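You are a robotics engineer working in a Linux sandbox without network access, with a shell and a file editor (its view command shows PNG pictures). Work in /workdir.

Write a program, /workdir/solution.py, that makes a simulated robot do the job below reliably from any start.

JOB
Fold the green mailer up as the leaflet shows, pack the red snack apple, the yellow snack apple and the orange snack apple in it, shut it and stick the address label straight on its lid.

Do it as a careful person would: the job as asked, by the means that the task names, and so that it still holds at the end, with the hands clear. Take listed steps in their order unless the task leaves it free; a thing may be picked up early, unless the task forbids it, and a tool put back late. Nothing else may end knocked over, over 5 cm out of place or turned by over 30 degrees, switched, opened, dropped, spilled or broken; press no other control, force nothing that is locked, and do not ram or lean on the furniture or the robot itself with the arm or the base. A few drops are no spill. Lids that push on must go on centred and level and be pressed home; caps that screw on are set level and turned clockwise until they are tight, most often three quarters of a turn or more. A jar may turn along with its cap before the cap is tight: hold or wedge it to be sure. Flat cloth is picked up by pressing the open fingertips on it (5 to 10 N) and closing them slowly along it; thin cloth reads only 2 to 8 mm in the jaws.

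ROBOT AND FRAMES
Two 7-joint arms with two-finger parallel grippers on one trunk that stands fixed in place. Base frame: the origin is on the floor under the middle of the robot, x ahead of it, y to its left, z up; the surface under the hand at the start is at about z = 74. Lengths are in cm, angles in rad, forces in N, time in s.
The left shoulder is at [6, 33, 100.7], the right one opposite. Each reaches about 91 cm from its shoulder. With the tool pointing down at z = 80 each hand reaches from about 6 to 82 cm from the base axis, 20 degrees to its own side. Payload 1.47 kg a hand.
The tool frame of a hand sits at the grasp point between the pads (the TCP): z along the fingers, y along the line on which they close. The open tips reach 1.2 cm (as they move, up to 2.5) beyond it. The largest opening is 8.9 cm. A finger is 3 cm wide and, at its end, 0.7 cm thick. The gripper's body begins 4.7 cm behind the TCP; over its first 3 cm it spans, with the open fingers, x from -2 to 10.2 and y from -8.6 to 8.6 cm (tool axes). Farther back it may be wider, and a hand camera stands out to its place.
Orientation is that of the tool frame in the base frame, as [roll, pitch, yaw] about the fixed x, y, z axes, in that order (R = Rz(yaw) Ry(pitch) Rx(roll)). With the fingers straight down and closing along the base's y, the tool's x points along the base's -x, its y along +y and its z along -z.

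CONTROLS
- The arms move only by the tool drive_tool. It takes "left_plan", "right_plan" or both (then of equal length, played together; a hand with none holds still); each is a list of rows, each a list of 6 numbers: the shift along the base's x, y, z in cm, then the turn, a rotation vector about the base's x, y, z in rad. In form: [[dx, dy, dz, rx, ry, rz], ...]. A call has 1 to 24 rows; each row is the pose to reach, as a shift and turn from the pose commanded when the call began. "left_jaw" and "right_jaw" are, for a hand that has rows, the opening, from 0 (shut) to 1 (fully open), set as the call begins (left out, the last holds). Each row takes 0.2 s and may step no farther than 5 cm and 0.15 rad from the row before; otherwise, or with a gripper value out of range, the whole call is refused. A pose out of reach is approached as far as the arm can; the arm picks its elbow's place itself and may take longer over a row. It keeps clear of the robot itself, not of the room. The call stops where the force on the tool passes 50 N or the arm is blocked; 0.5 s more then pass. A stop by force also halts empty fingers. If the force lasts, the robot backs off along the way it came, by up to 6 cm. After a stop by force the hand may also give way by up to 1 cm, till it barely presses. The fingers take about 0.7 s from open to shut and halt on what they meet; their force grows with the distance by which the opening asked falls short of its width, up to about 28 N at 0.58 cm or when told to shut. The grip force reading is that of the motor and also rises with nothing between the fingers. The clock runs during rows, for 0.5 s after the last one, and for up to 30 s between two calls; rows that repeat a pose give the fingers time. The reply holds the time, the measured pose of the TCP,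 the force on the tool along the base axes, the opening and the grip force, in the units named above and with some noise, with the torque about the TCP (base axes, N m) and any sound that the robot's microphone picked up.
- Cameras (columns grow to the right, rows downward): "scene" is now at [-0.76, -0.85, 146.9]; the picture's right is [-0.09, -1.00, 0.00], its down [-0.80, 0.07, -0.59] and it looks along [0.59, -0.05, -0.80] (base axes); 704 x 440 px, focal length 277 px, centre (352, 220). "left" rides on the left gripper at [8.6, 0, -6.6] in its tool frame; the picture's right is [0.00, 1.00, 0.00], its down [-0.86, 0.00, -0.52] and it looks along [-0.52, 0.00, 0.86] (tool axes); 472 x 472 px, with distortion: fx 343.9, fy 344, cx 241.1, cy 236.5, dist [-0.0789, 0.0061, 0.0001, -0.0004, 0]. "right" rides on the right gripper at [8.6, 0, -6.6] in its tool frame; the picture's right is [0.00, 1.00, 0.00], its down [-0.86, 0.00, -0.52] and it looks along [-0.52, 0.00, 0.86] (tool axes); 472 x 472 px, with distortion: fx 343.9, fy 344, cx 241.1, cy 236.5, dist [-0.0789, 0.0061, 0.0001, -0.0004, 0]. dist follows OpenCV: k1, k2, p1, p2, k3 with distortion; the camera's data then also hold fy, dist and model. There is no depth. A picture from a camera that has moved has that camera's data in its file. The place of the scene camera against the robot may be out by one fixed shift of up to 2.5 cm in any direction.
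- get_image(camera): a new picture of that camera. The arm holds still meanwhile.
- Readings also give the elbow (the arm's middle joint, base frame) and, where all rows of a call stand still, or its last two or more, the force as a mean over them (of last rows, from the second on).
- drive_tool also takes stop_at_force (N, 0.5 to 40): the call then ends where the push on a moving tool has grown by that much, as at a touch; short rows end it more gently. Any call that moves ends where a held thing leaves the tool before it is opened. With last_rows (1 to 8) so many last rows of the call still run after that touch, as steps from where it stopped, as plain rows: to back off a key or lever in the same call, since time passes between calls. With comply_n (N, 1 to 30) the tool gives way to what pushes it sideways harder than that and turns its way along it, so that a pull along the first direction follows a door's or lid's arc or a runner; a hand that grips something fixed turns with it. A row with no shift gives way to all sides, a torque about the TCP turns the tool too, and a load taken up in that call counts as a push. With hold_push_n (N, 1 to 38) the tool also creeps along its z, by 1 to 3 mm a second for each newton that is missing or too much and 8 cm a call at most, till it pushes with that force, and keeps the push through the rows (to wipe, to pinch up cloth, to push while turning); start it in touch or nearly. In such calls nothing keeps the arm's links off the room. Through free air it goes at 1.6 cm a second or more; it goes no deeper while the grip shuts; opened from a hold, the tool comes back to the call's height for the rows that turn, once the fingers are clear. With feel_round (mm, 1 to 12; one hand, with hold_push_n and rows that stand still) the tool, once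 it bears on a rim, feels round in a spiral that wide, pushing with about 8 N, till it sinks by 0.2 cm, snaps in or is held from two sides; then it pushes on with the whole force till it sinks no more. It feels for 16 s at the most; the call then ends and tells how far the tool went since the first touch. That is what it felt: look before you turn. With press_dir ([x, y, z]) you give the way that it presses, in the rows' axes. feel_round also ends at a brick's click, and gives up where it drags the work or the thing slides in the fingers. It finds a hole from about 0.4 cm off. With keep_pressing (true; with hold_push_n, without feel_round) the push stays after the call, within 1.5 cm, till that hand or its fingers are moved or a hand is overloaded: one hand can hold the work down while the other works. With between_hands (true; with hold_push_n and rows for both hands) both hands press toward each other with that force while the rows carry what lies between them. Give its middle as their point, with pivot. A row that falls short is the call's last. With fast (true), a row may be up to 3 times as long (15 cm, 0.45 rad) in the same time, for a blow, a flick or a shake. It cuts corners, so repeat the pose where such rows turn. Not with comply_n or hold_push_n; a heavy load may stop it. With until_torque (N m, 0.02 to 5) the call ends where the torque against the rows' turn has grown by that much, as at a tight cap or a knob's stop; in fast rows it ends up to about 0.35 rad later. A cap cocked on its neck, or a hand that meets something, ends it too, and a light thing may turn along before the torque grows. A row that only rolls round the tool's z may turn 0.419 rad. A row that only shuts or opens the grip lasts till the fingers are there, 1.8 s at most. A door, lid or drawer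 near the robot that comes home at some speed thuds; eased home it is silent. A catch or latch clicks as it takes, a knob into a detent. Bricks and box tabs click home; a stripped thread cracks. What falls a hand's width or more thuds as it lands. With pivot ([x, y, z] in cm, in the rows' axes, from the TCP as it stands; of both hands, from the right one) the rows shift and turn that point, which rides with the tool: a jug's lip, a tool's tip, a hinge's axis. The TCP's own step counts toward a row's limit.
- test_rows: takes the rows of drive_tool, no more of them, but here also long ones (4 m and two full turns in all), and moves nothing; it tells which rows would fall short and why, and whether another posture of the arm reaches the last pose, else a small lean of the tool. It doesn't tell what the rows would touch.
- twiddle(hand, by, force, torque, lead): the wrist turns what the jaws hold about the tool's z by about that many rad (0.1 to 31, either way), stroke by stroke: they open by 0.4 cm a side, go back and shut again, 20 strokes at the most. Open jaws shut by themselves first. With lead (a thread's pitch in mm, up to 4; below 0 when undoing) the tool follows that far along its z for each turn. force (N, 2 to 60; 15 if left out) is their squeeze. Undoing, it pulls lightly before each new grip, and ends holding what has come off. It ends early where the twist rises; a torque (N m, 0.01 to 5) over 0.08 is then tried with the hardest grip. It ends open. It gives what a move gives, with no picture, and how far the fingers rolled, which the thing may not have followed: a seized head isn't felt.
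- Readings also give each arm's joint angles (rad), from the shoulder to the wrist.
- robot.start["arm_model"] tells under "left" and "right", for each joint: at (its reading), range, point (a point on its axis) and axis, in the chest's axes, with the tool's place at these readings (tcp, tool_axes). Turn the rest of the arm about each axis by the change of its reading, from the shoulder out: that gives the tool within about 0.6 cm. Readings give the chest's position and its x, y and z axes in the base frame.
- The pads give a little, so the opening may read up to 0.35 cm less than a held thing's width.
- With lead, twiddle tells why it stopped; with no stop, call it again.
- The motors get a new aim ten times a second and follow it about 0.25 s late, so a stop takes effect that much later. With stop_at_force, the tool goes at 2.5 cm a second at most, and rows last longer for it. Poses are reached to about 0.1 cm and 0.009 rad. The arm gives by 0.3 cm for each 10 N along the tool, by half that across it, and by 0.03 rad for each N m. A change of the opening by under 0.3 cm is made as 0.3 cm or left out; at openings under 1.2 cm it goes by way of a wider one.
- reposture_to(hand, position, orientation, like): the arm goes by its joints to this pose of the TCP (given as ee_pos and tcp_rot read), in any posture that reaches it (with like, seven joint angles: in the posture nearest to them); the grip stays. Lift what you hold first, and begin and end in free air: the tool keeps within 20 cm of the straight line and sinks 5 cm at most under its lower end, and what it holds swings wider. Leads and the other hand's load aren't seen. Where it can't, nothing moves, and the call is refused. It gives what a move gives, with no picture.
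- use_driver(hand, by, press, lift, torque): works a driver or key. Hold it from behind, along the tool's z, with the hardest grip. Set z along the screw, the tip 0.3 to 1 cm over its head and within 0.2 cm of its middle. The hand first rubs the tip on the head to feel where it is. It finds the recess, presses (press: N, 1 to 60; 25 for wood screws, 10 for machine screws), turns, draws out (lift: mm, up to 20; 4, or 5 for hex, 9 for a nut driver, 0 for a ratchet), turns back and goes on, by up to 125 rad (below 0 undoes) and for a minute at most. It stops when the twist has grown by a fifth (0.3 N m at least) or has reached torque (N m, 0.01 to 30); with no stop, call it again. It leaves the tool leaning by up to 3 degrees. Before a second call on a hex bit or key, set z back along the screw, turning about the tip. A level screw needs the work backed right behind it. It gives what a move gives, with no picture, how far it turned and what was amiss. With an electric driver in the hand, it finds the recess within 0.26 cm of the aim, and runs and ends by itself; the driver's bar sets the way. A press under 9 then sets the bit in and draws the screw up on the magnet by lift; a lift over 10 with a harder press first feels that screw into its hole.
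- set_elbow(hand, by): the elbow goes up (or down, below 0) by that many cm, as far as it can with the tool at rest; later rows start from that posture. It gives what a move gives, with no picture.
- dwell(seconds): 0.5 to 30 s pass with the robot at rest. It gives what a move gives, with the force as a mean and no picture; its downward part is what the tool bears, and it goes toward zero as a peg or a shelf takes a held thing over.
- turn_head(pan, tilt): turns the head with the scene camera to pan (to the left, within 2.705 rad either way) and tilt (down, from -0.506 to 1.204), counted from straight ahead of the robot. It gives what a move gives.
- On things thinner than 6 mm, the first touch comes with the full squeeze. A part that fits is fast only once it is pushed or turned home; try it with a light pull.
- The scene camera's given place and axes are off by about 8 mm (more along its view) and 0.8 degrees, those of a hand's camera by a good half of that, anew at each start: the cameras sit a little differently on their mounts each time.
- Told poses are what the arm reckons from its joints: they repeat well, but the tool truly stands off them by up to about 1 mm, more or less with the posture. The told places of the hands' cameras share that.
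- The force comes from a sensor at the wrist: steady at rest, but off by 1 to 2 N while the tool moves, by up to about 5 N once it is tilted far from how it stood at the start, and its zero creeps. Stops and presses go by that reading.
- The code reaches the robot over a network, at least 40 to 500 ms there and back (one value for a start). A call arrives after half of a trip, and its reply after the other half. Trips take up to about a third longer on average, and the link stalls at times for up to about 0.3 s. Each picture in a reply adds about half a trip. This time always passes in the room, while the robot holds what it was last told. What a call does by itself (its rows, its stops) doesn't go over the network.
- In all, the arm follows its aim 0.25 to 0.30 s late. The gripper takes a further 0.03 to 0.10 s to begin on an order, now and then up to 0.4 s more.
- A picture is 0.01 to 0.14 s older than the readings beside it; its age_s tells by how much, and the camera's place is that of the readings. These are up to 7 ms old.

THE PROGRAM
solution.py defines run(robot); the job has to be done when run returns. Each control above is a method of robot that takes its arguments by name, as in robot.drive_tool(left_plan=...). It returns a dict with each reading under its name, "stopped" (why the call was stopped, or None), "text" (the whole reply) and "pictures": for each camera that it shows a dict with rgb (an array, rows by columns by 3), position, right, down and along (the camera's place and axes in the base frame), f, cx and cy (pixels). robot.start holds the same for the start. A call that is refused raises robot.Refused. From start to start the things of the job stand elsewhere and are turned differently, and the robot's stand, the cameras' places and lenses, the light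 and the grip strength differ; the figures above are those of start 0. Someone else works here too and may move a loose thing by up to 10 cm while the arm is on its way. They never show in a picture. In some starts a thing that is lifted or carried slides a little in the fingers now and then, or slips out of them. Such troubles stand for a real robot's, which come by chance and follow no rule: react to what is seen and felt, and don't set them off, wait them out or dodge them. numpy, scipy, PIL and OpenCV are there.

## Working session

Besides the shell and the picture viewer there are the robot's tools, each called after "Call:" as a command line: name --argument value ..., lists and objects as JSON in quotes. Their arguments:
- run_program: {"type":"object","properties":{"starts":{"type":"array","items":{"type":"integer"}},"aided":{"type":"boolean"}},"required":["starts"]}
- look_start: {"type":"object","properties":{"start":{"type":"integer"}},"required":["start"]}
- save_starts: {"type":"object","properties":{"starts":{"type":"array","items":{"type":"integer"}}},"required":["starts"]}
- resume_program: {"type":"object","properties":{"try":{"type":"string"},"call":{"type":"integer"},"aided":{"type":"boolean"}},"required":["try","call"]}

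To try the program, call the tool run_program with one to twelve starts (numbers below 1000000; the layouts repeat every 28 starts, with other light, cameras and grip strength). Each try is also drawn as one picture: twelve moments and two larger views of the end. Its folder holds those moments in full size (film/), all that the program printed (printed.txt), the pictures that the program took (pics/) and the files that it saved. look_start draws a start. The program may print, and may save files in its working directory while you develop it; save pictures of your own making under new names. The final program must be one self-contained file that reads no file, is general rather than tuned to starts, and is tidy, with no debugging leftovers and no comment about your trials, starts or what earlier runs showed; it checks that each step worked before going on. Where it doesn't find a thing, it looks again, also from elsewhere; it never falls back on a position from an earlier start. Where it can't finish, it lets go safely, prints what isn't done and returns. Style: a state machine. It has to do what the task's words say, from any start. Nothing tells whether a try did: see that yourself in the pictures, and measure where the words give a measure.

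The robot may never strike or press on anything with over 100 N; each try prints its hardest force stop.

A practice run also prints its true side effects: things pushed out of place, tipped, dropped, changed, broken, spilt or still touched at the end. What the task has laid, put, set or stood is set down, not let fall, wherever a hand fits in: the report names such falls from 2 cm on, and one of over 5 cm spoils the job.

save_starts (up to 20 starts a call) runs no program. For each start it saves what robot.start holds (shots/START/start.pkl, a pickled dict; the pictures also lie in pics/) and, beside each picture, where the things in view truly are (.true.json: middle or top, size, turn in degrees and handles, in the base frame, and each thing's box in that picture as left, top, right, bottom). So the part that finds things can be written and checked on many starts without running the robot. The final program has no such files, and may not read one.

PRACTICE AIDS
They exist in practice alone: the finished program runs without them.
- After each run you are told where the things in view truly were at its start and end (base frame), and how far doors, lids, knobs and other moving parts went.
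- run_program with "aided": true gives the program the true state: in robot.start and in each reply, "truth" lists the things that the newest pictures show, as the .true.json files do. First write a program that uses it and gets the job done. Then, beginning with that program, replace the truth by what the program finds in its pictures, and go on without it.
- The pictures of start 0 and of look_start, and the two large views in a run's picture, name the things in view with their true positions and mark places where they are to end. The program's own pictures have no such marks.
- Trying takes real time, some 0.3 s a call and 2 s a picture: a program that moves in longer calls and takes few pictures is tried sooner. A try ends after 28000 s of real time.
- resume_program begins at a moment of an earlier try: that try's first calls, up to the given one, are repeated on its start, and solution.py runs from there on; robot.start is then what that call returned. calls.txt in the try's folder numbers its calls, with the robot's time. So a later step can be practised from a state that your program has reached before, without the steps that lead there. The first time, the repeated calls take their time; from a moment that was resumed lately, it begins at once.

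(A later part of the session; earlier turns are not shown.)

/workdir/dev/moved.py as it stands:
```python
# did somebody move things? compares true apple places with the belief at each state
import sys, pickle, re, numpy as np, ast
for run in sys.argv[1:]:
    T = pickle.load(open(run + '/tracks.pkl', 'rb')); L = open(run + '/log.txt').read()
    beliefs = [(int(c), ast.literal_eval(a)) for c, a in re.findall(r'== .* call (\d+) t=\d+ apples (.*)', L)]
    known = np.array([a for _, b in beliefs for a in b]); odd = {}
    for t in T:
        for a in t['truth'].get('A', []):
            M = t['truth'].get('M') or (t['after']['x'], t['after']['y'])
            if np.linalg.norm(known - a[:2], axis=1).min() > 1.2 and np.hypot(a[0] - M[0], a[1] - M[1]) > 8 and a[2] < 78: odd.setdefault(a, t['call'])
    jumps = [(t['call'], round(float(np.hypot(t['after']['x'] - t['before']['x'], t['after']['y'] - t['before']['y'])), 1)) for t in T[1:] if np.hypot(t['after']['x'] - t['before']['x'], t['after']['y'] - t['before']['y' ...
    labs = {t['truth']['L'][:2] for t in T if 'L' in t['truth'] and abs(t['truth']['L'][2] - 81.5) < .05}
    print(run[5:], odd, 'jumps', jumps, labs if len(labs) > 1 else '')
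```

Call:
run_program --starts '[46,44,32,33,39,41,45,48,49,50,53,54]' --aided true

```text
start 46: the program ran to its end; ended at 1068 s after 613 calls; force stops 1, the hardest at 50 N; side effects: none; picture: runs/051_start46/film.png
truly, at the start (base frame, cm): green mailer middle [70.0, -12.4, 74.1], turned 82.0 degrees; snack apple middle [37.7, -45.4, 76.5], turned 63.0 degrees; green mailer inside top [69.6, -12.4, 74.3], turned 82.0 degrees; snack apple middle [54.8, -51.9, 76.6], turned -42.0 degrees; snack apple middle [52.5, -40.2, 76.6], turned 176.0 degrees; address label middle [41.8, 11.5, 81.5], turned -102.0 degrees; label feeder middle [45.0, 10.8, 77.7], turned -102.0 degrees; green mailer left lid wing middle [50.0, -21.4, 74.1], turned to 0.0 degrees (shut 90.0, open 0.0); green mailer left inner wall middle [67.0, -33.5, 74.1], turned to 0.0 degrees (shut 90.0, open 0.0); green mailer left back ear middle [59.1, -23.6, 74.1], turned to 0.0 degrees (shut 90.0, open 0.0); green mailer tuck flap middle [42.9, -8.5, 74.1], turned to -0.0 degrees (shut 90.0, open 0.0); green mailer left wall top middle [67.5, -29.8, 74.1], turned to 0.0 degrees (shut 90.0, open 0.0); green mailer lid middle [51.7, -9.8, 74.1], turned to -0.0 degrees (shut 90.0, open 0.0); green mailer right lid wing middle [53.3, 1.9, 74.1], turned to 0.0 degrees (shut 90.0, open 0.0); green mailer left outer wall middle [68.1, -26.1, 74.1], turned to -0.0 degrees (shut 90.0, open 0.0); green mailer back wall middle [60.8, -11.1, 74.1], turned to -0.0 degrees (shut 90.0, open 0.0)
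truly, at the end (base frame, cm): address label middle [48.0, -13.1, 81.0], turned -101.0 degrees; green mailer right wall top middle [46.3, -21.1, 81.1], turned to 89.1 degrees (shut 90.0, open 0.0); green mailer right outer wall middle [46.2, -21.4, 77.6], turned to 89.6 degrees (shut 90.0, open 0.0); green mailer right lid wing middle [46.7, -19.7, 78.3], turned to 103.2 degrees (shut 90.0, open 0.0); green mailer right inner wall middle [46.3, -20.7, 77.7], turned to 90.3 degrees (shut 90.0, open 0.0); green mailer lid middle [48.3, -11.3, 80.8], turned to 91.5 degrees (shut 90.0, open 0.0)
truly, parts that move: green mailer left lid wing turns from 90 (shut) to 0 (open) degrees: 0 at the start, -3.1 to 172 on the way, 92.2 at the end; green mailer left inner wall turns from 90 (shut) to 0 (open) degrees: 0 at the start, 0 to 109.4 on the way, 97.4 at the end; green mailer left back ear turns from 90 (shut) to 0 (open) degrees: 0 at the start, 0 to 172 on the way, 89.5 at the end; green mailer tuck flap turns from 90 (shut) to 0 (open) degrees: -0 at the start, -0 to 112.6 on the way, 88.1 at the end; green mailer left wall top turns from 90 (shut) to 0 (open) degrees: 0 at the start, 0 to 99.4 on the way, 82 at the end; green mailer lid turns from 90 (shut) to 0 (open) degrees: -0 at the start, -1.8 to 91.5 on the way, 91.5 at the end; green mailer right lid wing turns from 90 (shut) to 0 (open) degrees: 0 at the start, -2.9 to 172 on the way, 103.2 at the end; green mailer left outer wall turns from 90 (shut) to 0 (open) degrees: -0 at the start, -0 to 90.4 on the way, 89.7 at the end
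front wall: stopped in row 10 (right hand): the force on the tool passed its limit at 50 N (the readings are from after the stop); the commanded pose is now the measured one
The mailer is folded, packed, shut and labelled.

start 44: the program ran to its end; ended at 1032 s after 544 calls; force stops 0; side effects: none; picture: runs/051_start44/film.png
truly, at the start (base frame, cm): green mailer middle [53.4, -0.9, 74.1], turned -107.0 degrees; snack apple middle [44.3, -44.4, 76.5], turned -83.0 degrees; green mailer inside top [53.8, -1.0, 74.3], turned -107.0 degrees; snack apple middle [58.2, -43.1, 76.6], turned -16.0 degrees; snack apple middle [60.1, -35.2, 76.6], turned 97.0 degrees; address label middle [45.8, 29.0, 81.5], turned -68.0 degrees; green mailer left front ear middle [48.2, 13.9, 74.1], turned to -0.0 degrees (shut 90.0, open 0.0); green mailer front wall middle [44.5, 1.8, 74.1], turned to 0.0 degrees (shut 90.0, open 0.0); green mailer left outer wall middle [57.4, 12.3, 74.1], turned to -0.0 degrees (shut 90.0, open 0.0); green mailer left wall top middle [58.5, 16.0, 74.1], turned to 0.0 degrees (shut 90.0, open 0.0); label feeder middle [48.9, 30.3, 77.7], turned -68.0 degrees; green mailer right inner wall middle [47.2, -21.3, 74.1], turned to 0.0 degrees (shut 90.0, open 0.0); green mailer left inner wall middle [59.6, 19.5, 74.1], turned to 0.0 degrees (shut 90.0, open 0.0); green mailer right wall top middle [48.3, -17.7, 74.1], turned to 0.0 degrees (shut 90.0, open 0.0); green mailer left back ear middle [65.9, 8.5, 74.1], turned to 0.0 degrees (shut 90.0, open 0.0); green mailer right front ear middle [40.9, -10.3, 74.1], turned to -0.0 degrees (shut 90.0, open 0.0)
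truly, at the end (base frame, cm): address label middle [48.2, 6.4, 81.0], turned -100.0 degrees; label feeder middle [48.9, 30.2, 77.7], turned -67.0 degrees; green mailer left wall top middle [50.0, 18.1, 81.1], turned to 87.3 degrees (shut 90.0, open 0.0); green mailer left inner wall middle [50.0, 17.7, 77.7], turned to 92.1 degrees (shut 90.0, open 0.0)
truly, parts that move: green mailer left front ear turns from 90 (shut) to 0 (open) degrees: -0 at the start, -78.6 to 172 on the way, 89.5 at the end; green mailer front wall turns from 90 (shut) to 0 (open) degrees: 0 at the start, -4 to 161.6 on the way, 89.4 at the end; green mailer left outer wall turns from 90 (shut) to 0 (open) degrees: -0 at the start, -0 to 90.5 on the way, 89.6 at the end; green mailer left wall top turns from 90 (shut) to 0 (open) degrees: 0 at the start, 0 to 99.6 on the way, 87.3 at the end; green mailer right inner wall turns from 90 (shut) to 0 (open) degrees: 0 at the start, 0 to 109 on the way, 95.4 at the end; green mailer left inner wall turns from 90 (shut) to 0 (open) degrees: 0 at the start, 0 to 109.5 on the way, 92.1 at the end; green mailer right wall top turns from 90 (shut) to 0 (open) degrees: 0 at the start, 0 to 99.6 on the way, 83.9 at the end; green mailer left back ear turns from 90 (shut) to 0 (open) degrees: 0 at the start, 0 to 172 on the way, 89.5 at the end
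The mailer is folded, packed, shut and labelled.

start 32: the program ran to its end; ended at 981 s after 558 calls; force stops 0; side effects: none; picture: runs/051_start32/film.png
truly, at the start (base frame, cm): green mailer middle [56.2, -4.4, 74.1], turned -103.0 degrees; snack apple middle [45.7, -35.6, 76.5], turned 31.0 degrees; green mailer inside top [56.6, -4.5, 74.3], turned -103.0 degrees; snack apple middle [65.3, -33.3, 76.6], turned -41.0 degrees; snack apple middle [77.6, -27.2, 76.6], turned -41.0 degrees; address label middle [54.7, 29.1, 81.5], turned -95.0 degrees; green mailer right inner wall middle [51.5, -25.2, 74.1], turned to 0.0 degrees (shut 90.0, open 0.0); green mailer left front ear middle [50.0, 10.0, 74.1], turned to -0.0 degrees (shut 90.0, open 0.0); green mailer right wall top middle [52.3, -21.5, 74.1], turned to 0.0 degrees (shut 90.0, open 0.0); green mailer left outer wall middle [59.3, 9.1, 74.1], turned to -0.0 degrees (shut 90.0, open 0.0); green mailer left wall top middle [60.1, 12.8, 74.1], turned to 0.0 degrees (shut 90.0, open 0.0); green mailer right outer wall middle [53.2, -17.8, 74.1], turned to -0.0 degrees (shut 90.0, open 0.0); green mailer front wall middle [47.1, -2.3, 74.1], turned to 0.0 degrees (shut 90.0, open 0.0); green mailer left inner wall middle [60.9, 16.4, 74.1], turned to 0.0 degrees (shut 90.0, open 0.0); label feeder middle [58.0, 28.8, 77.7], turned -95.0 degrees; green mailer right back ear middle [62.4, -18.7, 74.1], turned to 0.0 degrees (shut 90.0, open 0.0)
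truly, at the end (base frame, cm): address label middle [47.7, -9.3, 81.0], turned -100.0 degrees; green mailer right wall top middle [46.1, -17.4, 81.1], turned to 89.1 degrees (shut 90.0, open 0.0); green mailer right outer wall middle [46.0, -17.7, 77.6], turned to 89.6 degrees (shut 90.0, open 0.0); label feeder middle [57.9, 28.7, 77.7], turned -94.0 degrees; green mailer right inner wall middle [46.2, -17.0, 77.7], turned to 90.3 degrees (shut 90.0, open 0.0); green mailer right lid wing middle [46.5, -16.1, 78.3], turned to 103.2 degrees (shut 90.0, open 0.0)
truly, parts that move: green mailer right inner wall turns from 90 (shut) to 0 (open) degrees: 0 at the start, 0 to 106.7 on the way, 90.3 at the end; green mailer left front ear turns from 90 (shut) to 0 (open) degrees: -0 at the start, -78.8 to 172 on the way, 89.5 at the end; green mailer right wall top turns from 90 (shut) to 0 (open) degrees: 0 at the start, 0 to 99.4 on the way, 89.1 at the end; green mailer left outer wall turns from 90 (shut) to 0 (open) degrees: -0 at the start, -0.1 to 90.4 on the way, 89.7 at the end; green mailer left wall top turns from 90 (shut) to 0 (open) degrees: 0 at the start, 0 to 99.2 on the way, 81.8 at the end; green mailer right outer wall turns from 90 (shut) to 0 (open) degrees: -0 at the start, -0 to 90.4 on the way, 89.6 at the end; green mailer front wall turns from 90 (shut) to 0 (open) degrees: 0 at the start, -3.9 to 161.7 on the way, 89.4 at the end; green mailer left inner wall turns from 90 (shut) to 0 (open) degrees: 0 at the start, 0 to 109.5 on the way, 97.5 at the end
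The mailer is folded, packed, shut and labelled.

start 33: the program ran to its end; ended at 1129 s after 612 calls; force stops 0; side effects: none; picture: runs/051_start33/film.png
truly, at the start (base frame, cm): green mailer middle [48.0, 0.6, 74.1], turned -100.0 degrees; snack apple middle [61.3, -31.2, 76.5], turned -174.0 degrees; green mailer inside top [48.4, 0.5, 74.3], turned -100.0 degrees; snack apple middle [60.8, -19.5, 76.6], turned 10.0 degrees; snack apple middle [39.1, -28.8, 76.6], turned 54.0 degrees; address label middle [64.3, 38.0, 81.5], turned -124.0 degrees; green mailer right inner wall middle [44.4, -20.4, 74.1], turned to 0.0 degrees (shut 90.0, open 0.0); green mailer right wall top middle [45.1, -16.8, 74.1], turned to 0.0 degrees (shut 90.0, open 0.0); green mailer right outer wall middle [45.7, -13.0, 74.1], turned to -0.0 degrees (shut 90.0, open 0.0); green mailer right front ear middle [36.8, -10.3, 74.1], turned to -0.0 degrees (shut 90.0, open 0.0); green mailer right back ear middle [55.0, -13.4, 74.1], turned to 0.0 degrees (shut 90.0, open 0.0); green mailer left front ear middle [41.1, 14.6, 74.1], turned to -0.0 degrees (shut 90.0, open 0.0); green mailer left outer wall middle [50.4, 14.2, 74.1], turned to -0.0 degrees (shut 90.0, open 0.0); green mailer left wall top middle [51.0, 17.9, 74.1], turned to 0.0 degrees (shut 90.0, open 0.0); green mailer left inner wall middle [51.7, 21.6, 74.1], turned to 0.0 degrees (shut 90.0, open 0.0); green mailer front wall middle [38.9, 2.2, 74.1], turned to 0.0 degrees (shut 90.0, open 0.0)
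truly, at the end (base frame, cm): address label middle [47.7, -9.8, 81.0], turned -101.0 degrees; green mailer right wall top middle [46.0, -17.9, 81.1], turned to 88.4 degrees (shut 90.0, open 0.0); green mailer right outer wall middle [45.9, -18.2, 77.6], turned to 89.6 degrees (shut 90.0, open 0.0); green mailer right inner wall middle [46.0, -17.5, 77.7], turned to 91.0 degrees (shut 90.0, open 0.0); green mailer right lid wing middle [46.4, -16.6, 78.3], turned to 103.2 degrees (shut 90.0, open 0.0)
truly, parts that move: green mailer right inner wall turns from 90 (shut) to 0 (open) degrees: 0 at the start, 0 to 108.4 on the way, 91 at the end; green mailer right wall top turns from 90 (shut) to 0 (open) degrees: 0 at the start, 0 to 99.6 on the way, 88.4 at the end; green mailer right outer wall turns from 90 (shut) to 0 (open) degrees: -0 at the start, -0 to 90.4 on the way, 89.6 at the end; green mailer right front ear turns from 90 (shut) to 0 (open) degrees: -0 at the start, -78.9 to 172 on the way, 89.5 at the end; green mailer right back ear turns from 90 (shut) to 0 (open) degrees: 0 at the start, 0 to 172 on the way, 89.5 at the end; green mailer left front ear turns from 90 (shut) to 0 (open) degrees: -0 at the start, -78.9 to 172 on the way, 89.5 at the end; green mailer left outer wall turns from 90 (shut) to 0 (open) degrees: -0 at the start, -0 to 90.4 on the way, 89.6 at the end; green mailer left wall top turns from 90 (shut) to 0 (open) degrees: 0 at the start, 0 to 99.4 on the way, 88.5 at the end
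pack: an apple is missing
The mailer is folded, packed, shut and labelled.

start 39: the program ran to its end; ended at 1009 s after 537 calls; force stops 0; side effects: none; picture: runs/051_start39/film.png
truly, at the start (base frame, cm): green mailer middle [53.1, -0.6, 74.1], turned -66.0 degrees; snack apple middle [65.2, -32.6, 76.5], turned -48.0 degrees; green mailer inside top [53.5, -0.4, 74.3], turned -66.0 degrees; snack apple middle [52.1, -40.2, 76.6], turned 130.0 degrees; snack apple middle [76.0, -28.3, 76.6], turned -57.0 degrees; address label middle [57.2, 27.8, 81.5], turned -81.0 degrees; green mailer left wall top middle [45.9, 15.4, 74.1], turned to 0.0 degrees (shut 90.0, open 0.0); green mailer left outer wall middle [47.5, 12.0, 74.1], turned to -0.0 degrees (shut 90.0, open 0.0); green mailer left inner wall middle [44.4, 18.8, 74.1], turned to 0.0 degrees (shut 90.0, open 0.0); green mailer left front ear middle [39.5, 7.1, 74.1], turned to -0.0 degrees (shut 90.0, open 0.0); green mailer left back ear middle [56.3, 14.7, 74.1], turned to 0.0 degrees (shut 90.0, open 0.0); label feeder middle [60.4, 28.4, 77.7], turned -81.0 degrees; green mailer front wall middle [44.6, -4.4, 74.1], turned to 0.0 degrees (shut 90.0, open 0.0); green mailer right front ear middle [49.9, -15.9, 74.1], turned to -0.0 degrees (shut 90.0, open 0.0); green mailer back wall middle [61.7, 3.2, 74.1], turned to -0.0 degrees (shut 90.0, open 0.0); green mailer left lid wing middle [65.2, 17.8, 74.1], turned to 0.0 degrees (shut 90.0, open 0.0)
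truly, at the end (base frame, cm): address label middle [48.0, -9.4, 81.0], turned -101.0 degrees; green mailer right wall top middle [46.3, -17.4, 81.1], turned to 88.2 degrees (shut 90.0, open 0.0); green mailer right outer wall middle [46.3, -17.7, 77.6], turned to 89.6 degrees (shut 90.0, open 0.0); green mailer right inner wall middle [46.4, -17.0, 77.7], turned to 91.2 degrees (shut 90.0, open 0.0); green mailer right lid wing middle [46.8, -16.1, 78.3], turned to 103.1 degrees (shut 90.0, open 0.0)
truly, parts that move: green mailer left wall top turns from 90 (shut) to 0 (open) degrees: 0 at the start, 0 to 98.6 on the way, 85.3 at the end; green mailer left outer wall turns from 90 (shut) to 0 (open) degrees: -0 at the start, -0 to 90.4 on the way, 89.6 at the end; green mailer left inner wall turns from 90 (shut) to 0 (open) degrees: 0 at the start, 0 to 99.1 on the way, 94.1 at the end; green mailer left front ear turns from 90 (shut) to 0 (open) degrees: -0 at the start, -78.8 to 172 on the way, 89.5 at the end; green mailer left back ear turns from 90 (shut) to 0 (open) degrees: 0 at the start, 0 to 172 on the way, 89.5 at the end; green mailer front wall turns from 90 (shut) to 0 (open) degrees: 0 at the start, -3.9 to 161.7 on the way, 89.4 at the end; green mailer right front ear turns from 90 (shut) to 0 (open) degrees: -0 at the start, -78.8 to 172 on the way, 89.5 at the end; green mailer back wall turns from 90 (shut) to 0 (open) degrees: -0 at the start, -0.8 to 122.2 on the way, 90.8 at the end
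The mailer is folded, packed, shut and labelled.

start 41: the program ran to its end; ended at 968 s after 547 calls; force stops 0; side effects: none; picture: runs/051_start41/film.png
truly, at the start (base frame, cm): green mailer middle [51.3, -2.9, 74.1], turned -68.0 degrees; snack apple middle [42.5, -24.5, 76.5], turned 174.0 degrees; green mailer inside top [51.7, -2.8, 74.3], turned -68.0 degrees; snack apple middle [71.4, -30.2, 76.6], turned 171.0 degrees; snack apple middle [72.8, -17.0, 76.6], turned -82.0 degrees; address label middle [56.7, 40.0, 81.5], turned -63.0 degrees; green mailer left inner wall middle [43.4, 16.9, 74.1], turned to 0.0 degrees (shut 90.0, open 0.0); green mailer left wall top middle [44.8, 13.4, 74.1], turned to 0.0 degrees (shut 90.0, open 0.0); green mailer right front ear middle [47.4, -18.1, 74.1], turned to -0.0 degrees (shut 90.0, open 0.0); green mailer left outer wall middle [46.2, 9.9, 74.1], turned to -0.0 degrees (shut 90.0, open 0.0); green mailer left front ear middle [38.0, 5.4, 74.1], turned to -0.0 degrees (shut 90.0, open 0.0); green mailer left back ear middle [55.2, 12.3, 74.1], turned to 0.0 degrees (shut 90.0, open 0.0); green mailer front wall middle [42.6, -6.4, 74.1], turned to 0.0 degrees (shut 90.0, open 0.0); green mailer right outer wall middle [56.4, -15.7, 74.1], turned to -0.0 degrees (shut 90.0, open 0.0); green mailer right wall top middle [57.8, -19.2, 74.1], turned to 0.0 degrees (shut 90.0, open 0.0); green mailer right inner wall middle [59.2, -22.7, 74.1], turned to 0.0 degrees (shut 90.0, open 0.0)
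truly, at the end (base frame, cm): address label middle [47.6, -9.8, 81.0], turned -101.0 degrees; green mailer right wall top middle [46.0, -18.2, 81.1], turned to 81.9 degrees (shut 90.0, open 0.0); green mailer right outer wall middle [46.0, -18.5, 77.6], turned to 89.7 degrees (shut 90.0, open 0.0); green mailer right inner wall middle [46.1, -17.8, 77.7], turned to 97.4 degrees (shut 90.0, open 0.0); green mailer right lid wing middle [46.4, -16.8, 78.3], turned to 103.2 degrees (shut 90.0, open 0.0); label feeder middle [59.6, 41.4, 77.7], turned -63.0 degrees
truly, parts that move: green mailer left inner wall turns from 90 (shut) to 0 (open) degrees: 0 at the start, 0 to 107.9 on the way, 93.1 at the end; green mailer left wall top turns from 90 (shut) to 0 (open) degrees: 0 at the start, 0 to 99.3 on the way, 86.2 at the end; green mailer right front ear turns from 90 (shut) to 0 (open) degrees: -0 at the start, -78.5 to 172 on the way, 89.5 at the end; green mailer left outer wall turns from 90 (shut) to 0 (open) degrees: -0 at the start, -0 to 90.4 on the way, 89.6 at the end; green mailer left front ear turns from 90 (shut) to 0 (open) degrees: -0 at the start, -78.5 to 172 on the way, 89.5 at the end; green mailer left back ear turns from 90 (shut) to 0 (open) degrees: 0 at the start, 0 to 172 on the way, 89.5 at the end; green mailer front wall turns from 90 (shut) to 0 (open) degrees: 0 at the start, -4.1 to 161.6 on the way, 89.4 at the end; green mailer right outer wall turns from 90 (shut) to 0 (open) degrees: -0 at the start, -0 to 90.4 on the way, 89.7 at the end
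The mailer is folded, packed, shut and labelled.

start 45: the program ran to its end; ended at 939 s after 533 calls; force stops 0; side effects: none; picture: runs/051_start45/film.png
truly, at the start (base frame, cm): green mailer middle [49.3, -7.4, 74.1], turned -81.0 degrees; snack apple middle [37.4, -34.1, 76.5], turned 63.0 degrees; green mailer inside top [49.7, -7.3, 74.3], turned -81.0 degrees; snack apple middle [58.0, -45.2, 76.6], turned -148.0 degrees; snack apple middle [67.7, -35.4, 76.6], turned -114.0 degrees; address label middle [50.2, 28.4, 81.5], turned -124.0 degrees; green mailer right inner wall middle [52.7, -28.4, 74.1], turned to 0.0 degrees (shut 90.0, open 0.0); green mailer right wall top middle [52.1, -24.7, 74.1], turned to 0.0 degrees (shut 90.0, open 0.0); green mailer right front ear middle [42.2, -21.3, 74.1], turned to -0.0 degrees (shut 90.0, open 0.0); green mailer right outer wall middle [51.5, -21.0, 74.1], turned to -0.0 degrees (shut 90.0, open 0.0); green mailer left front ear middle [38.2, 3.6, 74.1], turned to -0.0 degrees (shut 90.0, open 0.0); green mailer left wall top middle [46.5, 10.0, 74.1], turned to 0.0 degrees (shut 90.0, open 0.0); green mailer left outer wall middle [47.1, 6.3, 74.1], turned to -0.0 degrees (shut 90.0, open 0.0); green mailer left inner wall middle [45.9, 13.7, 74.1], turned to 0.0 degrees (shut 90.0, open 0.0); green mailer right back ear middle [60.4, -18.3, 74.1], turned to 0.0 degrees (shut 90.0, open 0.0); green mailer front wall middle [40.1, -8.8, 74.1], turned to 0.0 degrees (shut 90.0, open 0.0)
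truly, at the end (base frame, cm): address label middle [48.1, -9.7, 81.0], turned -101.0 degrees; green mailer right wall top middle [46.4, -17.8, 81.0], turned to 90.9 degrees (shut 90.0, open 0.0); label feeder middle [53.0, 26.5, 77.7], turned -123.0 degrees; green mailer right outer wall middle [46.3, -18.1, 77.6], turned to 89.6 degrees (shut 90.0, open 0.0); green mailer right lid wing middle [46.8, -16.4, 78.3], turned to 103.2 degrees (shut 90.0, open 0.0); green mailer right inner wall middle [46.4, -17.4, 77.6], turned to 88.5 degrees (shut 90.0, open 0.0)
truly, parts that move: green mailer right inner wall turns from 90 (shut) to 0 (open) degrees: 0 at the start, 0 to 108.8 on the way, 88.5 at the end; green mailer right wall top turns from 90 (shut) to 0 (open) degrees: 0 at the start, 0 to 99.6 on the way, 90.9 at the end; green mailer right front ear turns from 90 (shut) to 0 (open) degrees: -0 at the start, -78.9 to 172 on the way, 89.5 at the end; green mailer right outer wall turns from 90 (shut) to 0 (open) degrees: -0 at the start, -0 to 90.4 on the way, 89.6 at the end; green mailer left front ear turns from 90 (shut) to 0 (open) degrees: -0 at the start, -78.9 to 172 on the way, 89.5 at the end; green mailer left wall top turns from 90 (shut) to 0 (open) degrees: 0 at the start, 0 to 99.5 on the way, 87.8 at the end; green mailer left outer wall turns from 90 (shut) to 0 (open) degrees: -0 at the start, -0 to 90.4 on the way, 89.6 at the end; green mailer left inner wall turns from 90 (shut) to 0 (open) degrees: 0 at the start, 0 to 109.4 on the way, 91.5 at the end
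The mailer is folded, packed, shut and labelled.

start 48: the program ran to its end; ended at 1059 s after 584 calls; force stops 1, the hardest at 50 N; side effects: none; picture: runs/051_start48/film.png
truly, at the start (base frame, cm): green mailer middle [46.2, 8.8, 74.1], turned -101.0 degrees; snack apple middle [36.9, -24.1, 76.5], turned -61.0 degrees; green mailer inside top [46.6, 8.7, 74.3], turned -101.0 degrees; snack apple middle [50.2, -34.6, 76.6], turned 168.0 degrees; snack apple middle [60.2, -22.2, 76.6], turned -29.0 degrees; address label middle [37.2, 41.2, 81.5], turned -70.0 degrees; green mailer front wall middle [37.0, 10.5, 74.1], turned to 0.0 degrees (shut 90.0, open 0.0); green mailer left front ear middle [39.6, 22.9, 74.1], turned to -0.0 degrees (shut 90.0, open 0.0); green mailer left outer wall middle [48.8, 22.3, 74.1], turned to -0.0 degrees (shut 90.0, open 0.0); green mailer right inner wall middle [42.2, -12.1, 74.1], turned to 0.0 degrees (shut 90.0, open 0.0); green mailer left wall top middle [49.5, 26.0, 74.1], turned to 0.0 degrees (shut 90.0, open 0.0); green mailer back wall middle [55.4, 7.0, 74.1], turned to -0.0 degrees (shut 90.0, open 0.0); green mailer left back ear middle [57.6, 19.4, 74.1], turned to 0.0 degrees (shut 90.0, open 0.0); green mailer right wall top middle [42.9, -8.5, 74.1], turned to 0.0 degrees (shut 90.0, open 0.0); green mailer left inner wall middle [50.2, 29.7, 74.1], turned to 0.0 degrees (shut 90.0, open 0.0); green mailer right back ear middle [52.9, -5.4, 74.1], turned to 0.0 degrees (shut 90.0, open 0.0)
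truly, at the end (base frame, cm): address label middle [47.8, -9.6, 81.0], turned -99.0 degrees; label feeder middle [40.3, 42.3, 77.7], turned -70.0 degrees; green mailer right wall top middle [46.3, -17.8, 81.1], turned to 88.0 degrees (shut 90.0, open 0.0); green mailer right outer wall middle [46.2, -18.1, 77.6], turned to 89.6 degrees (shut 90.0, open 0.0); green mailer right inner wall middle [46.3, -17.4, 77.7], turned to 91.4 degrees (shut 90.0, open 0.0); green mailer right lid wing middle [46.6, -16.4, 78.3], turned to 103.2 degrees (shut 90.0, open 0.0)
truly, parts that move: green mailer front wall turns from 90 (shut) to 0 (open) degrees: 0 at the start, -4 to 161.6 on the way, 89.4 at the end; green mailer left front ear turns from 90 (shut) to 0 (open) degrees: -0 at the start, -78.6 to 172 on the way, 89.5 at the end; green mailer left outer wall turns from 90 (shut) to 0 (open) degrees: -0 at the start, -0 to 90.4 on the way, 89.6 at the end; green mailer right inner wall turns from 90 (shut) to 0 (open) degrees: 0 at the start, 0 to 109.4 on the way, 91.4 at the end; green mailer left wall top turns from 90 (shut) to 0 (open) degrees: 0 at the start, 0 to 99.3 on the way, 87.7 at the end; green mailer back wall turns from 90 (shut) to 0 (open) degrees: -0 at the start, -0.8 to 121.5 on the way, 90.8 at the end; green mailer left back ear turns from 90 (shut) to 0 (open) degrees: 0 at the start, 0 to 172 on the way, 89.5 at the end; green mailer right wall top turns from 90 (shut) to 0 (open) degrees: 0 at the start, 0 to 99.5 on the way, 88 at the end
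front wall: stopped in row 9 (right hand): the force on the tool passed its limit at 50 N (the readings are from after the stop); the commanded pose is now the measured one
The mailer is folded, packed, shut and labelled.

start 49: the program ran to its end; ended at 995 s after 563 calls; force stops 0; side effects: none; picture: runs/051_start49/film.png
truly, at the start (base frame, cm): green mailer middle [44.4, -6.9, 74.1], turned -81.0 degrees; snack apple middle [38.9, -33.6, 76.5], turned 82.0 degrees; green mailer inside top [44.8, -6.8, 74.3], turned -81.0 degrees; snack apple middle [56.2, -36.6, 76.6], turned -17.0 degrees; snack apple middle [46.6, -32.9, 76.7], turned -4.0 degrees; address label middle [47.7, 37.4, 81.5], turned -111.0 degrees; green mailer left outer wall middle [42.3, 6.7, 74.1], turned to -0.0 degrees (shut 90.0, open 0.0); green mailer left back ear middle [51.6, 7.0, 74.1], turned to 0.0 degrees (shut 90.0, open 0.0); green mailer left wall top middle [41.7, 10.5, 74.1], turned to 0.0 degrees (shut 90.0, open 0.0); green mailer left inner wall middle [41.1, 14.1, 74.1], turned to 0.0 degrees (shut 90.0, open 0.0); green mailer left front ear middle [33.3, 4.1, 74.1], turned to -0.0 degrees (shut 90.0, open 0.0); green mailer back wall middle [53.7, -5.5, 74.1], turned to -0.0 degrees (shut 90.0, open 0.0); green mailer left lid wing middle [60.9, 7.6, 74.1], turned to 0.0 degrees (shut 90.0, open 0.0); green mailer front wall middle [35.2, -8.4, 74.1], turned to 0.0 degrees (shut 90.0, open 0.0); green mailer lid middle [62.7, -4.0, 74.1], turned to -0.0 degrees (shut 90.0, open 0.0); green mailer right inner wall middle [47.7, -28.0, 74.1], turned to -0.0 degrees (shut 90.0, open 0.0)
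truly, at the end (base frame, cm): address label middle [48.4, -9.5, 81.0], turned -100.0 degrees; label feeder middle [50.8, 36.2, 77.7], turned -110.0 degrees; green mailer right wall top middle [46.6, -17.5, 81.0], turned to 90.4 degrees (shut 90.0, open 0.0); green mailer right outer wall middle [46.6, -17.9, 77.6], turned to 89.6 degrees (shut 90.0, open 0.0); green mailer right lid wing middle [47.0, -16.2, 78.3], turned to 103.1 degrees (shut 90.0, open 0.0); green mailer right inner wall middle [46.7, -17.2, 77.6], turned to 89.0 degrees (shut 90.0, open 0.0)
truly, parts that move: green mailer left outer wall turns from 90 (shut) to 0 (open) degrees: -0 at the start, -0 to 90.4 on the way, 89.6 at the end; green mailer left back ear turns from 90 (shut) to 0 (open) degrees: 0 at the start, 0 to 172 on the way, 89.5 at the end; green mailer left wall top turns from 90 (shut) to 0 (open) degrees: 0 at the start, -0.1 to 99.5 on the way, 88.4 at the end; green mailer left inner wall turns from 90 (shut) to 0 (open) degrees: 0 at the start, 0 to 109.1 on the way, 91 at the end; green mailer left front ear turns from 90 (shut) to 0 (open) degrees: -0 at the start, -78.8 to 172 on the way, 89.5 at the end; green mailer back wall turns from 90 (shut) to 0 (open) degrees: -0 at the start, -0.7 to 122 on the way, 90.8 at the end; green mailer left lid wing turns from 90 (shut) to 0 (open) degrees: 0 at the start, -1.3 to 172 on the way, 92.7 at the end; green mailer front wall turns from 90 (shut) to 0 (open) degrees: 0 at the start, -3.8 to 161.8 on the way, 89.4 at the end
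The mailer is folded, packed, shut and labelled.

start 50: the program ran to its end; ended at 978 s after 560 calls; force stops 0; side effects: none; picture: runs/051_start50/film.png
truly, at the start (base frame, cm): green mailer middle [40.6, 1.0, 74.1], turned -107.0 degrees; snack apple middle [41.6, -29.5, 76.5], turned -11.0 degrees; green mailer inside top [41.0, 0.9, 74.3], turned -107.0 degrees; snack apple middle [44.9, -41.6, 76.6], turned 139.0 degrees; snack apple middle [64.0, -26.2, 76.6], turned -154.0 degrees; address label middle [39.4, 36.9, 81.5], turned -106.0 degrees; green mailer right inner wall middle [34.3, -19.4, 74.1], turned to 0.0 degrees (shut 90.0, open 0.0); green mailer right back ear middle [45.7, -13.8, 74.1], turned to 0.0 degrees (shut 90.0, open 0.0); green mailer right wall top middle [35.4, -15.8, 74.1], turned to 0.0 degrees (shut 90.0, open 0.0); green mailer right outer wall middle [36.5, -12.2, 74.1], turned to -0.0 degrees (shut 90.0, open 0.0); green mailer right lid wing middle [54.9, -15.7, 74.1], turned to 0.0 degrees (shut 90.0, open 0.0); green mailer right front ear middle [28.1, -8.4, 74.1], turned to -0.0 degrees (shut 90.0, open 0.0); green mailer left front ear middle [35.5, 15.7, 74.1], turned to -0.0 degrees (shut 90.0, open 0.0); green mailer left outer wall middle [44.6, 14.2, 74.1], turned to -0.0 degrees (shut 90.0, open 0.0); green mailer back wall middle [49.5, -1.8, 74.1], turned to -0.0 degrees (shut 90.0, open 0.0); green mailer front wall middle [31.7, 3.7, 74.1], turned to 0.0 degrees (shut 90.0, open 0.0)
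truly, at the end (base frame, cm): address label middle [47.6, -9.3, 81.0], turned -102.0 degrees; label feeder middle [42.5, 36.0, 77.7], turned -105.0 degrees; green mailer right wall top middle [45.8, -17.3, 81.1], turned to 87.4 degrees (shut 90.0, open 0.0); green mailer right outer wall middle [45.7, -17.6, 77.6], turned to 89.6 degrees (shut 90.0, open 0.0); green mailer right inner wall middle [45.9, -16.9, 77.7], turned to 92.0 degrees (shut 90.0, open 0.0); green mailer right lid wing middle [46.2, -16.0, 78.3], turned to 103.2 degrees (shut 90.0, open 0.0)
truly, parts that move: green mailer right inner wall turns from 90 (shut) to 0 (open) degrees: 0 at the start, 0 to 108.6 on the way, 92 at the end; green mailer right back ear turns from 90 (shut) to 0 (open) degrees: 0 at the start, 0 to 172 on the way, 89.5 at the end; green mailer right wall top turns from 90 (shut) to 0 (open) degrees: 0 at the start, 0 to 99.7 on the way, 87.4 at the end; green mailer right outer wall turns from 90 (shut) to 0 (open) degrees: -0 at the start, -0 to 90.4 on the way, 89.6 at the end; green mailer right lid wing turns from 90 (shut) to 0 (open) degrees: 0 at the start, -2 to 172 on the way, 103.2 at the end; green mailer right front ear turns from 90 (shut) to 0 (open) degrees: -0 at the start, -78 to 172 on the way, 89.5 at the end; green mailer left front ear turns from 90 (shut) to 0 (open) degrees: -0 at the start, -78 to 170.8 on the way, 89.5 at the end; green mailer left outer wall turns from 90 (shut) to 0 (open) degrees: -0 at the start, -0 to 90.4 on the way, 89.6 at the end
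The mailer is folded, packed, shut and labelled.

start 53: the program ran to its end; ended at 984 s after 558 calls; force stops 0; side effects: none; picture: runs/051_start53/film.png
truly, at the start (base frame, cm): green mailer middle [48.9, -3.2, 74.1], turned -55.0 degrees; snack apple middle [45.4, -44.1, 76.5], turned 125.0 degrees; green mailer inside top [49.2, -3.0, 74.3], turned -55.0 degrees; snack apple middle [61.4, -28.0, 76.6], turned 17.0 degrees; snack apple middle [70.4, -27.5, 76.6], turned -20.0 degrees; address label middle [47.9, 37.6, 81.5], turned -107.0 degrees; green mailer left wall top middle [38.9, 11.3, 74.1], turned to 0.0 degrees (shut 90.0, open 0.0); green mailer left outer wall middle [41.1, 8.1, 74.1], turned to -0.0 degrees (shut 90.0, open 0.0); green mailer left inner wall middle [36.8, 14.3, 74.1], turned to 0.0 degrees (shut 90.0, open 0.0); green mailer left front ear middle [34.1, 2.0, 74.1], turned to -0.0 degrees (shut 90.0, open 0.0); green mailer right front ear middle [48.5, -18.9, 74.1], turned to -0.0 degrees (shut 90.0, open 0.0); green mailer left back ear middle [49.3, 12.4, 74.1], turned to 0.0 degrees (shut 90.0, open 0.0); green mailer front wall middle [41.2, -8.5, 74.1], turned to 0.0 degrees (shut 90.0, open 0.0); green mailer right outer wall middle [56.7, -14.6, 74.1], turned to -0.0 degrees (shut 90.0, open 0.0); green mailer right wall top middle [58.9, -17.7, 74.1], turned to 0.0 degrees (shut 90.0, open 0.0); green mailer back wall middle [56.6, 2.1, 74.1], turned to -0.0 degrees (shut 90.0, open 0.0)
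truly, at the end (base frame, cm): address label middle [47.9, -9.2, 81.0], turned -101.0 degrees; label feeder middle [51.0, 36.5, 77.7], turned -106.0 degrees; green mailer right wall top middle [46.3, -17.2, 81.1], turned to 90.2 degrees (shut 90.0, open 0.0); green mailer right outer wall middle [46.2, -17.5, 77.6], turned to 89.6 degrees (shut 90.0, open 0.0); green mailer right lid wing middle [46.7, -15.9, 78.3], turned to 103.2 degrees (shut 90.0, open 0.0); green mailer right inner wall middle [46.4, -16.8, 77.7], turned to 89.2 degrees (shut 90.0, open 0.0)
truly, parts that move: green mailer left wall top turns from 90 (shut) to 0 (open) degrees: 0 at the start, 0 to 99.2 on the way, 87 at the end; green mailer left outer wall turns from 90 (shut) to 0 (open) degrees: -0 at the start, -0 to 90.5 on the way, 89.6 at the end; green mailer left inner wall turns from 90 (shut) to 0 (open) degrees: 0 at the start, 0 to 109.4 on the way, 92.3 at the end; green mailer left front ear turns from 90 (shut) to 0 (open) degrees: -0 at the start, -78.8 to 172 on the way, 89.5 at the end; green mailer right front ear turns from 90 (shut) to 0 (open) degrees: -0 at the start, -78.8 to 172 on the way, 89.5 at the end; green mailer left back ear turns from 90 (shut) to 0 (open) degrees: 0 at the start, 0 to 172 on the way, 89.5 at the end; green mailer front wall turns from 90 (shut) to 0 (open) degrees: 0 at the start, -4.1 to 161.6 on the way, 89.4 at the end; green mailer right outer wall turns from 90 (shut) to 0 (open) degrees: -0 at the start, -0 to 90.4 on the way, 89.6 at the end
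The mailer is folded, packed, shut and labelled.

start 54: the program ran to its end; ended at 1055 s after 543 calls; force stops 0; side effects: none; picture: runs/051_start54/film.png
truly, at the start (base frame, cm): green mailer middle [47.5, -12.9, 74.1], turned -80.0 degrees; snack apple middle [43.6, -35.5, 76.5], turned -87.0 degrees; green mailer inside top [47.9, -12.8, 74.3], turned -80.0 degrees; snack apple middle [54.1, -42.8, 76.6], turned 97.0 degrees; snack apple middle [71.3, -25.4, 76.7], turned -132.0 degrees; address label middle [66.7, 29.9, 81.5], turned -107.0 degrees; green mailer left wall top middle [44.4, 4.4, 74.1], turned to 0.0 degrees (shut 90.0, open 0.0); green mailer left inner wall middle [43.7, 8.1, 74.1], turned to 0.0 degrees (shut 90.0, open 0.0); green mailer left outer wall middle [45.0, 0.7, 74.1], turned to -0.0 degrees (shut 90.0, open 0.0); green mailer left back ear middle [54.3, 1.2, 74.1], turned to 0.0 degrees (shut 90.0, open 0.0); green mailer right inner wall middle [51.2, -33.9, 74.1], turned to 0.0 degrees (shut 90.0, open 0.0); green mailer left front ear middle [36.2, -2.1, 74.1], turned to -0.0 degrees (shut 90.0, open 0.0); green mailer right wall top middle [50.6, -30.2, 74.1], turned to 0.0 degrees (shut 90.0, open 0.0); green mailer left lid wing middle [63.7, 2.0, 74.1], turned to 0.0 degrees (shut 90.0, open 0.0); green mailer right front ear middle [40.6, -26.9, 74.1], turned to -0.0 degrees (shut 90.0, open 0.0); green mailer right outer wall middle [49.9, -26.5, 74.1], turned to -0.0 degrees (shut 90.0, open 0.0)
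truly, at the end (base frame, cm): address label middle [48.5, -9.8, 81.0], turned -101.0 degrees; green mailer right wall top middle [46.8, -17.8, 81.1], turned to 86.5 degrees (shut 90.0, open 0.0); green mailer right front ear middle [43.6, -17.2, 77.5], turned to 89.5 degrees (shut 90.0, open 0.0); green mailer right outer wall middle [46.7, -18.1, 77.6], turned to 89.6 degrees (shut 90.0, open 0.0); green mailer right inner wall middle [46.9, -17.4, 77.7], turned to 92.9 degrees (shut 90.0, open 0.0); green mailer right lid wing middle [47.2, -16.5, 78.3], turned to 103.2 degrees (shut 90.0, open 0.0)
truly, parts that move: green mailer left wall top turns from 90 (shut) to 0 (open) degrees: 0 at the start, 0 to 99.3 on the way, 85.8 at the end; green mailer left inner wall turns from 90 (shut) to 0 (open) degrees: 0 at the start, 0 to 108.3 on the way, 93.6 at the end; green mailer left outer wall turns from 90 (shut) to 0 (open) degrees: -0 at the start, -0 to 90.4 on the way, 89.6 at the end; green mailer left back ear turns from 90 (shut) to 0 (open) degrees: 0 at the start, 0 to 172 on the way, 89.5 at the end; green mailer right inner wall turns from 90 (shut) to 0 (open) degrees: 0 at the start, 0 to 108.9 on the way, 92.9 at the end; green mailer left front ear turns from 90 (shut) to 0 (open) degrees: -0 at the start, -78.9 to 172 on the way, 89.5 at the end; green mailer right wall top turns from 90 (shut) to 0 (open) degrees: 0 at the start, 0 to 99.4 on the way, 86.5 at the end; green mailer left lid wing turns from 90 (shut) to 0 (open) degrees: 0 at the start, -2.1 to 172 on the way, 93.8 at the end
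The mailer is folded, packed, shut and labelled.
```

```bash
cd /workdir; python3 dev/sum2.py runs/051_* | cut -c1-330; python3 dev/moved.py runs/051_* | cut -c1-200 | head -40
```

```text
## 051_start32 END 558 980.6 grips 6 {}
    211 latch/latch_side  stopped in row 2 (left hand): the held thing left the tool; the comma
    213 latch/latch_side  stopped in row 2 (left hand): the held thing left the tool; the comma
    H {'back wall:back': '60/54'}
    heard {'left latch:click, click': 1, 'right latch:click, click': 1}
## 051_start33 END 612 1128.6 grips 4 {'pack': 5}
    312 latch/latch_side  stopped in row 2 (right hand): the held thing left the tool; the comm
    TROUBLE pack an apple is missing
    F {'front wall/bearL': (38, 129)}
    heard {'left latch:click, click': 1, 'right latch:click, click': 1}
## 051_start39 END 537 1008.6 grips 4 {}
    208 latch/latch_side  stopped in row 1 (left hand): the held thing left the tool; the comma
    276 latch/latch_side  stopped in row 1 (right hand): the held thing left the tool; the comm
    heard {'left latch:click, click': 1, 'right latch:click, click': 1}
## 051_start41 END 547 967.5 grips 4 {}
    282 latch/latch_side  stopped in row 2 (right hand): the held thing left the tool; the comm
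    284 latch/latch_side  stopped in row 2 (right hand): the held thing left the tool; the comm
    heard {'left latch:click, click': 1, 'right latch:click, click': 1}
## 051_start44 END 544 1031.8 grips 4 {}
    283 latch/latch_side  stopped in row 1 (right hand): the held thing left the tool; the comm
    heard {'left latch:click, click': 1, 'right latch:click, click': 1}
## 051_start45 END 533 939.1 grips 4 {}
    270 latch/latch_side  stopped in row 2 (right hand): the held thing left the tool; the comm
    heard {'left latch:click, click': 1, 'right latch:click, click': 1}
## 051_start46 END 613 1067.5 grips 4 {'front wall': 2}
    TROUBLE front wall stopped in row 10 (right hand): the force on the tool passed its limit at 50 N (the reading
    353 latch/latch_side  stopped in row 1 (right hand): the held thing left the tool; the comm
    heard {'left latch:click, click': 1, 'right latch:click, click': 1}
## 051_start48 END 584 1058.8 grips 5 {'front wall': 2}
    TROUBLE front wall stopped in row 9 (right hand): the force on the tool passed its limit at 50 N (the readings
    heard {'left latch:click, click': 1, 'right latch:click, click': 1}
## 051_start49 END 563 994.6 grips 4 {}
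    heard {'left latch:click, click': 1, 'right latch:click, click': 1}
## 051_start50 END 560 977.7 grips 5 {}
    heard {'left latch:click, click': 1, 'right latch:click, click': 1}
## 051_start53 END 558 983.3 grips 5 {}
    222 latch/latch_side  stopped in row 2 (left hand): the held thing left the tool; the comma
    225 latch/latch_side  stopped in row 2 (left hand): the held thing left the tool; the comma
    heard {'left latch:click, click': 1, 'right latch:click, click': 1}
## 051_start54 END 543 1054.6 grips 4 {}
    H {'front wall:front': '57/50'}
    heard {'left latch:click, click': 1, 'right latch:click, click': 1}
051_start32 {} jumps [] {(54.7, 29.0), (54.7, 29.1)}
051_start33 {} jumps [] 
051_start39 {} jumps [] 
051_start41 {} jumps [] 
051_start44 {} jumps [] 
051_start45 {} jumps [] 
051_start46 {} jumps [] 
051_start48 {} jumps [(113, 1.7)] 
051_start49 {} jumps [] 
051_start50 {} jumps [] 
051_start53 {} jumps [] 
051_start54 {} jumps [] 
```

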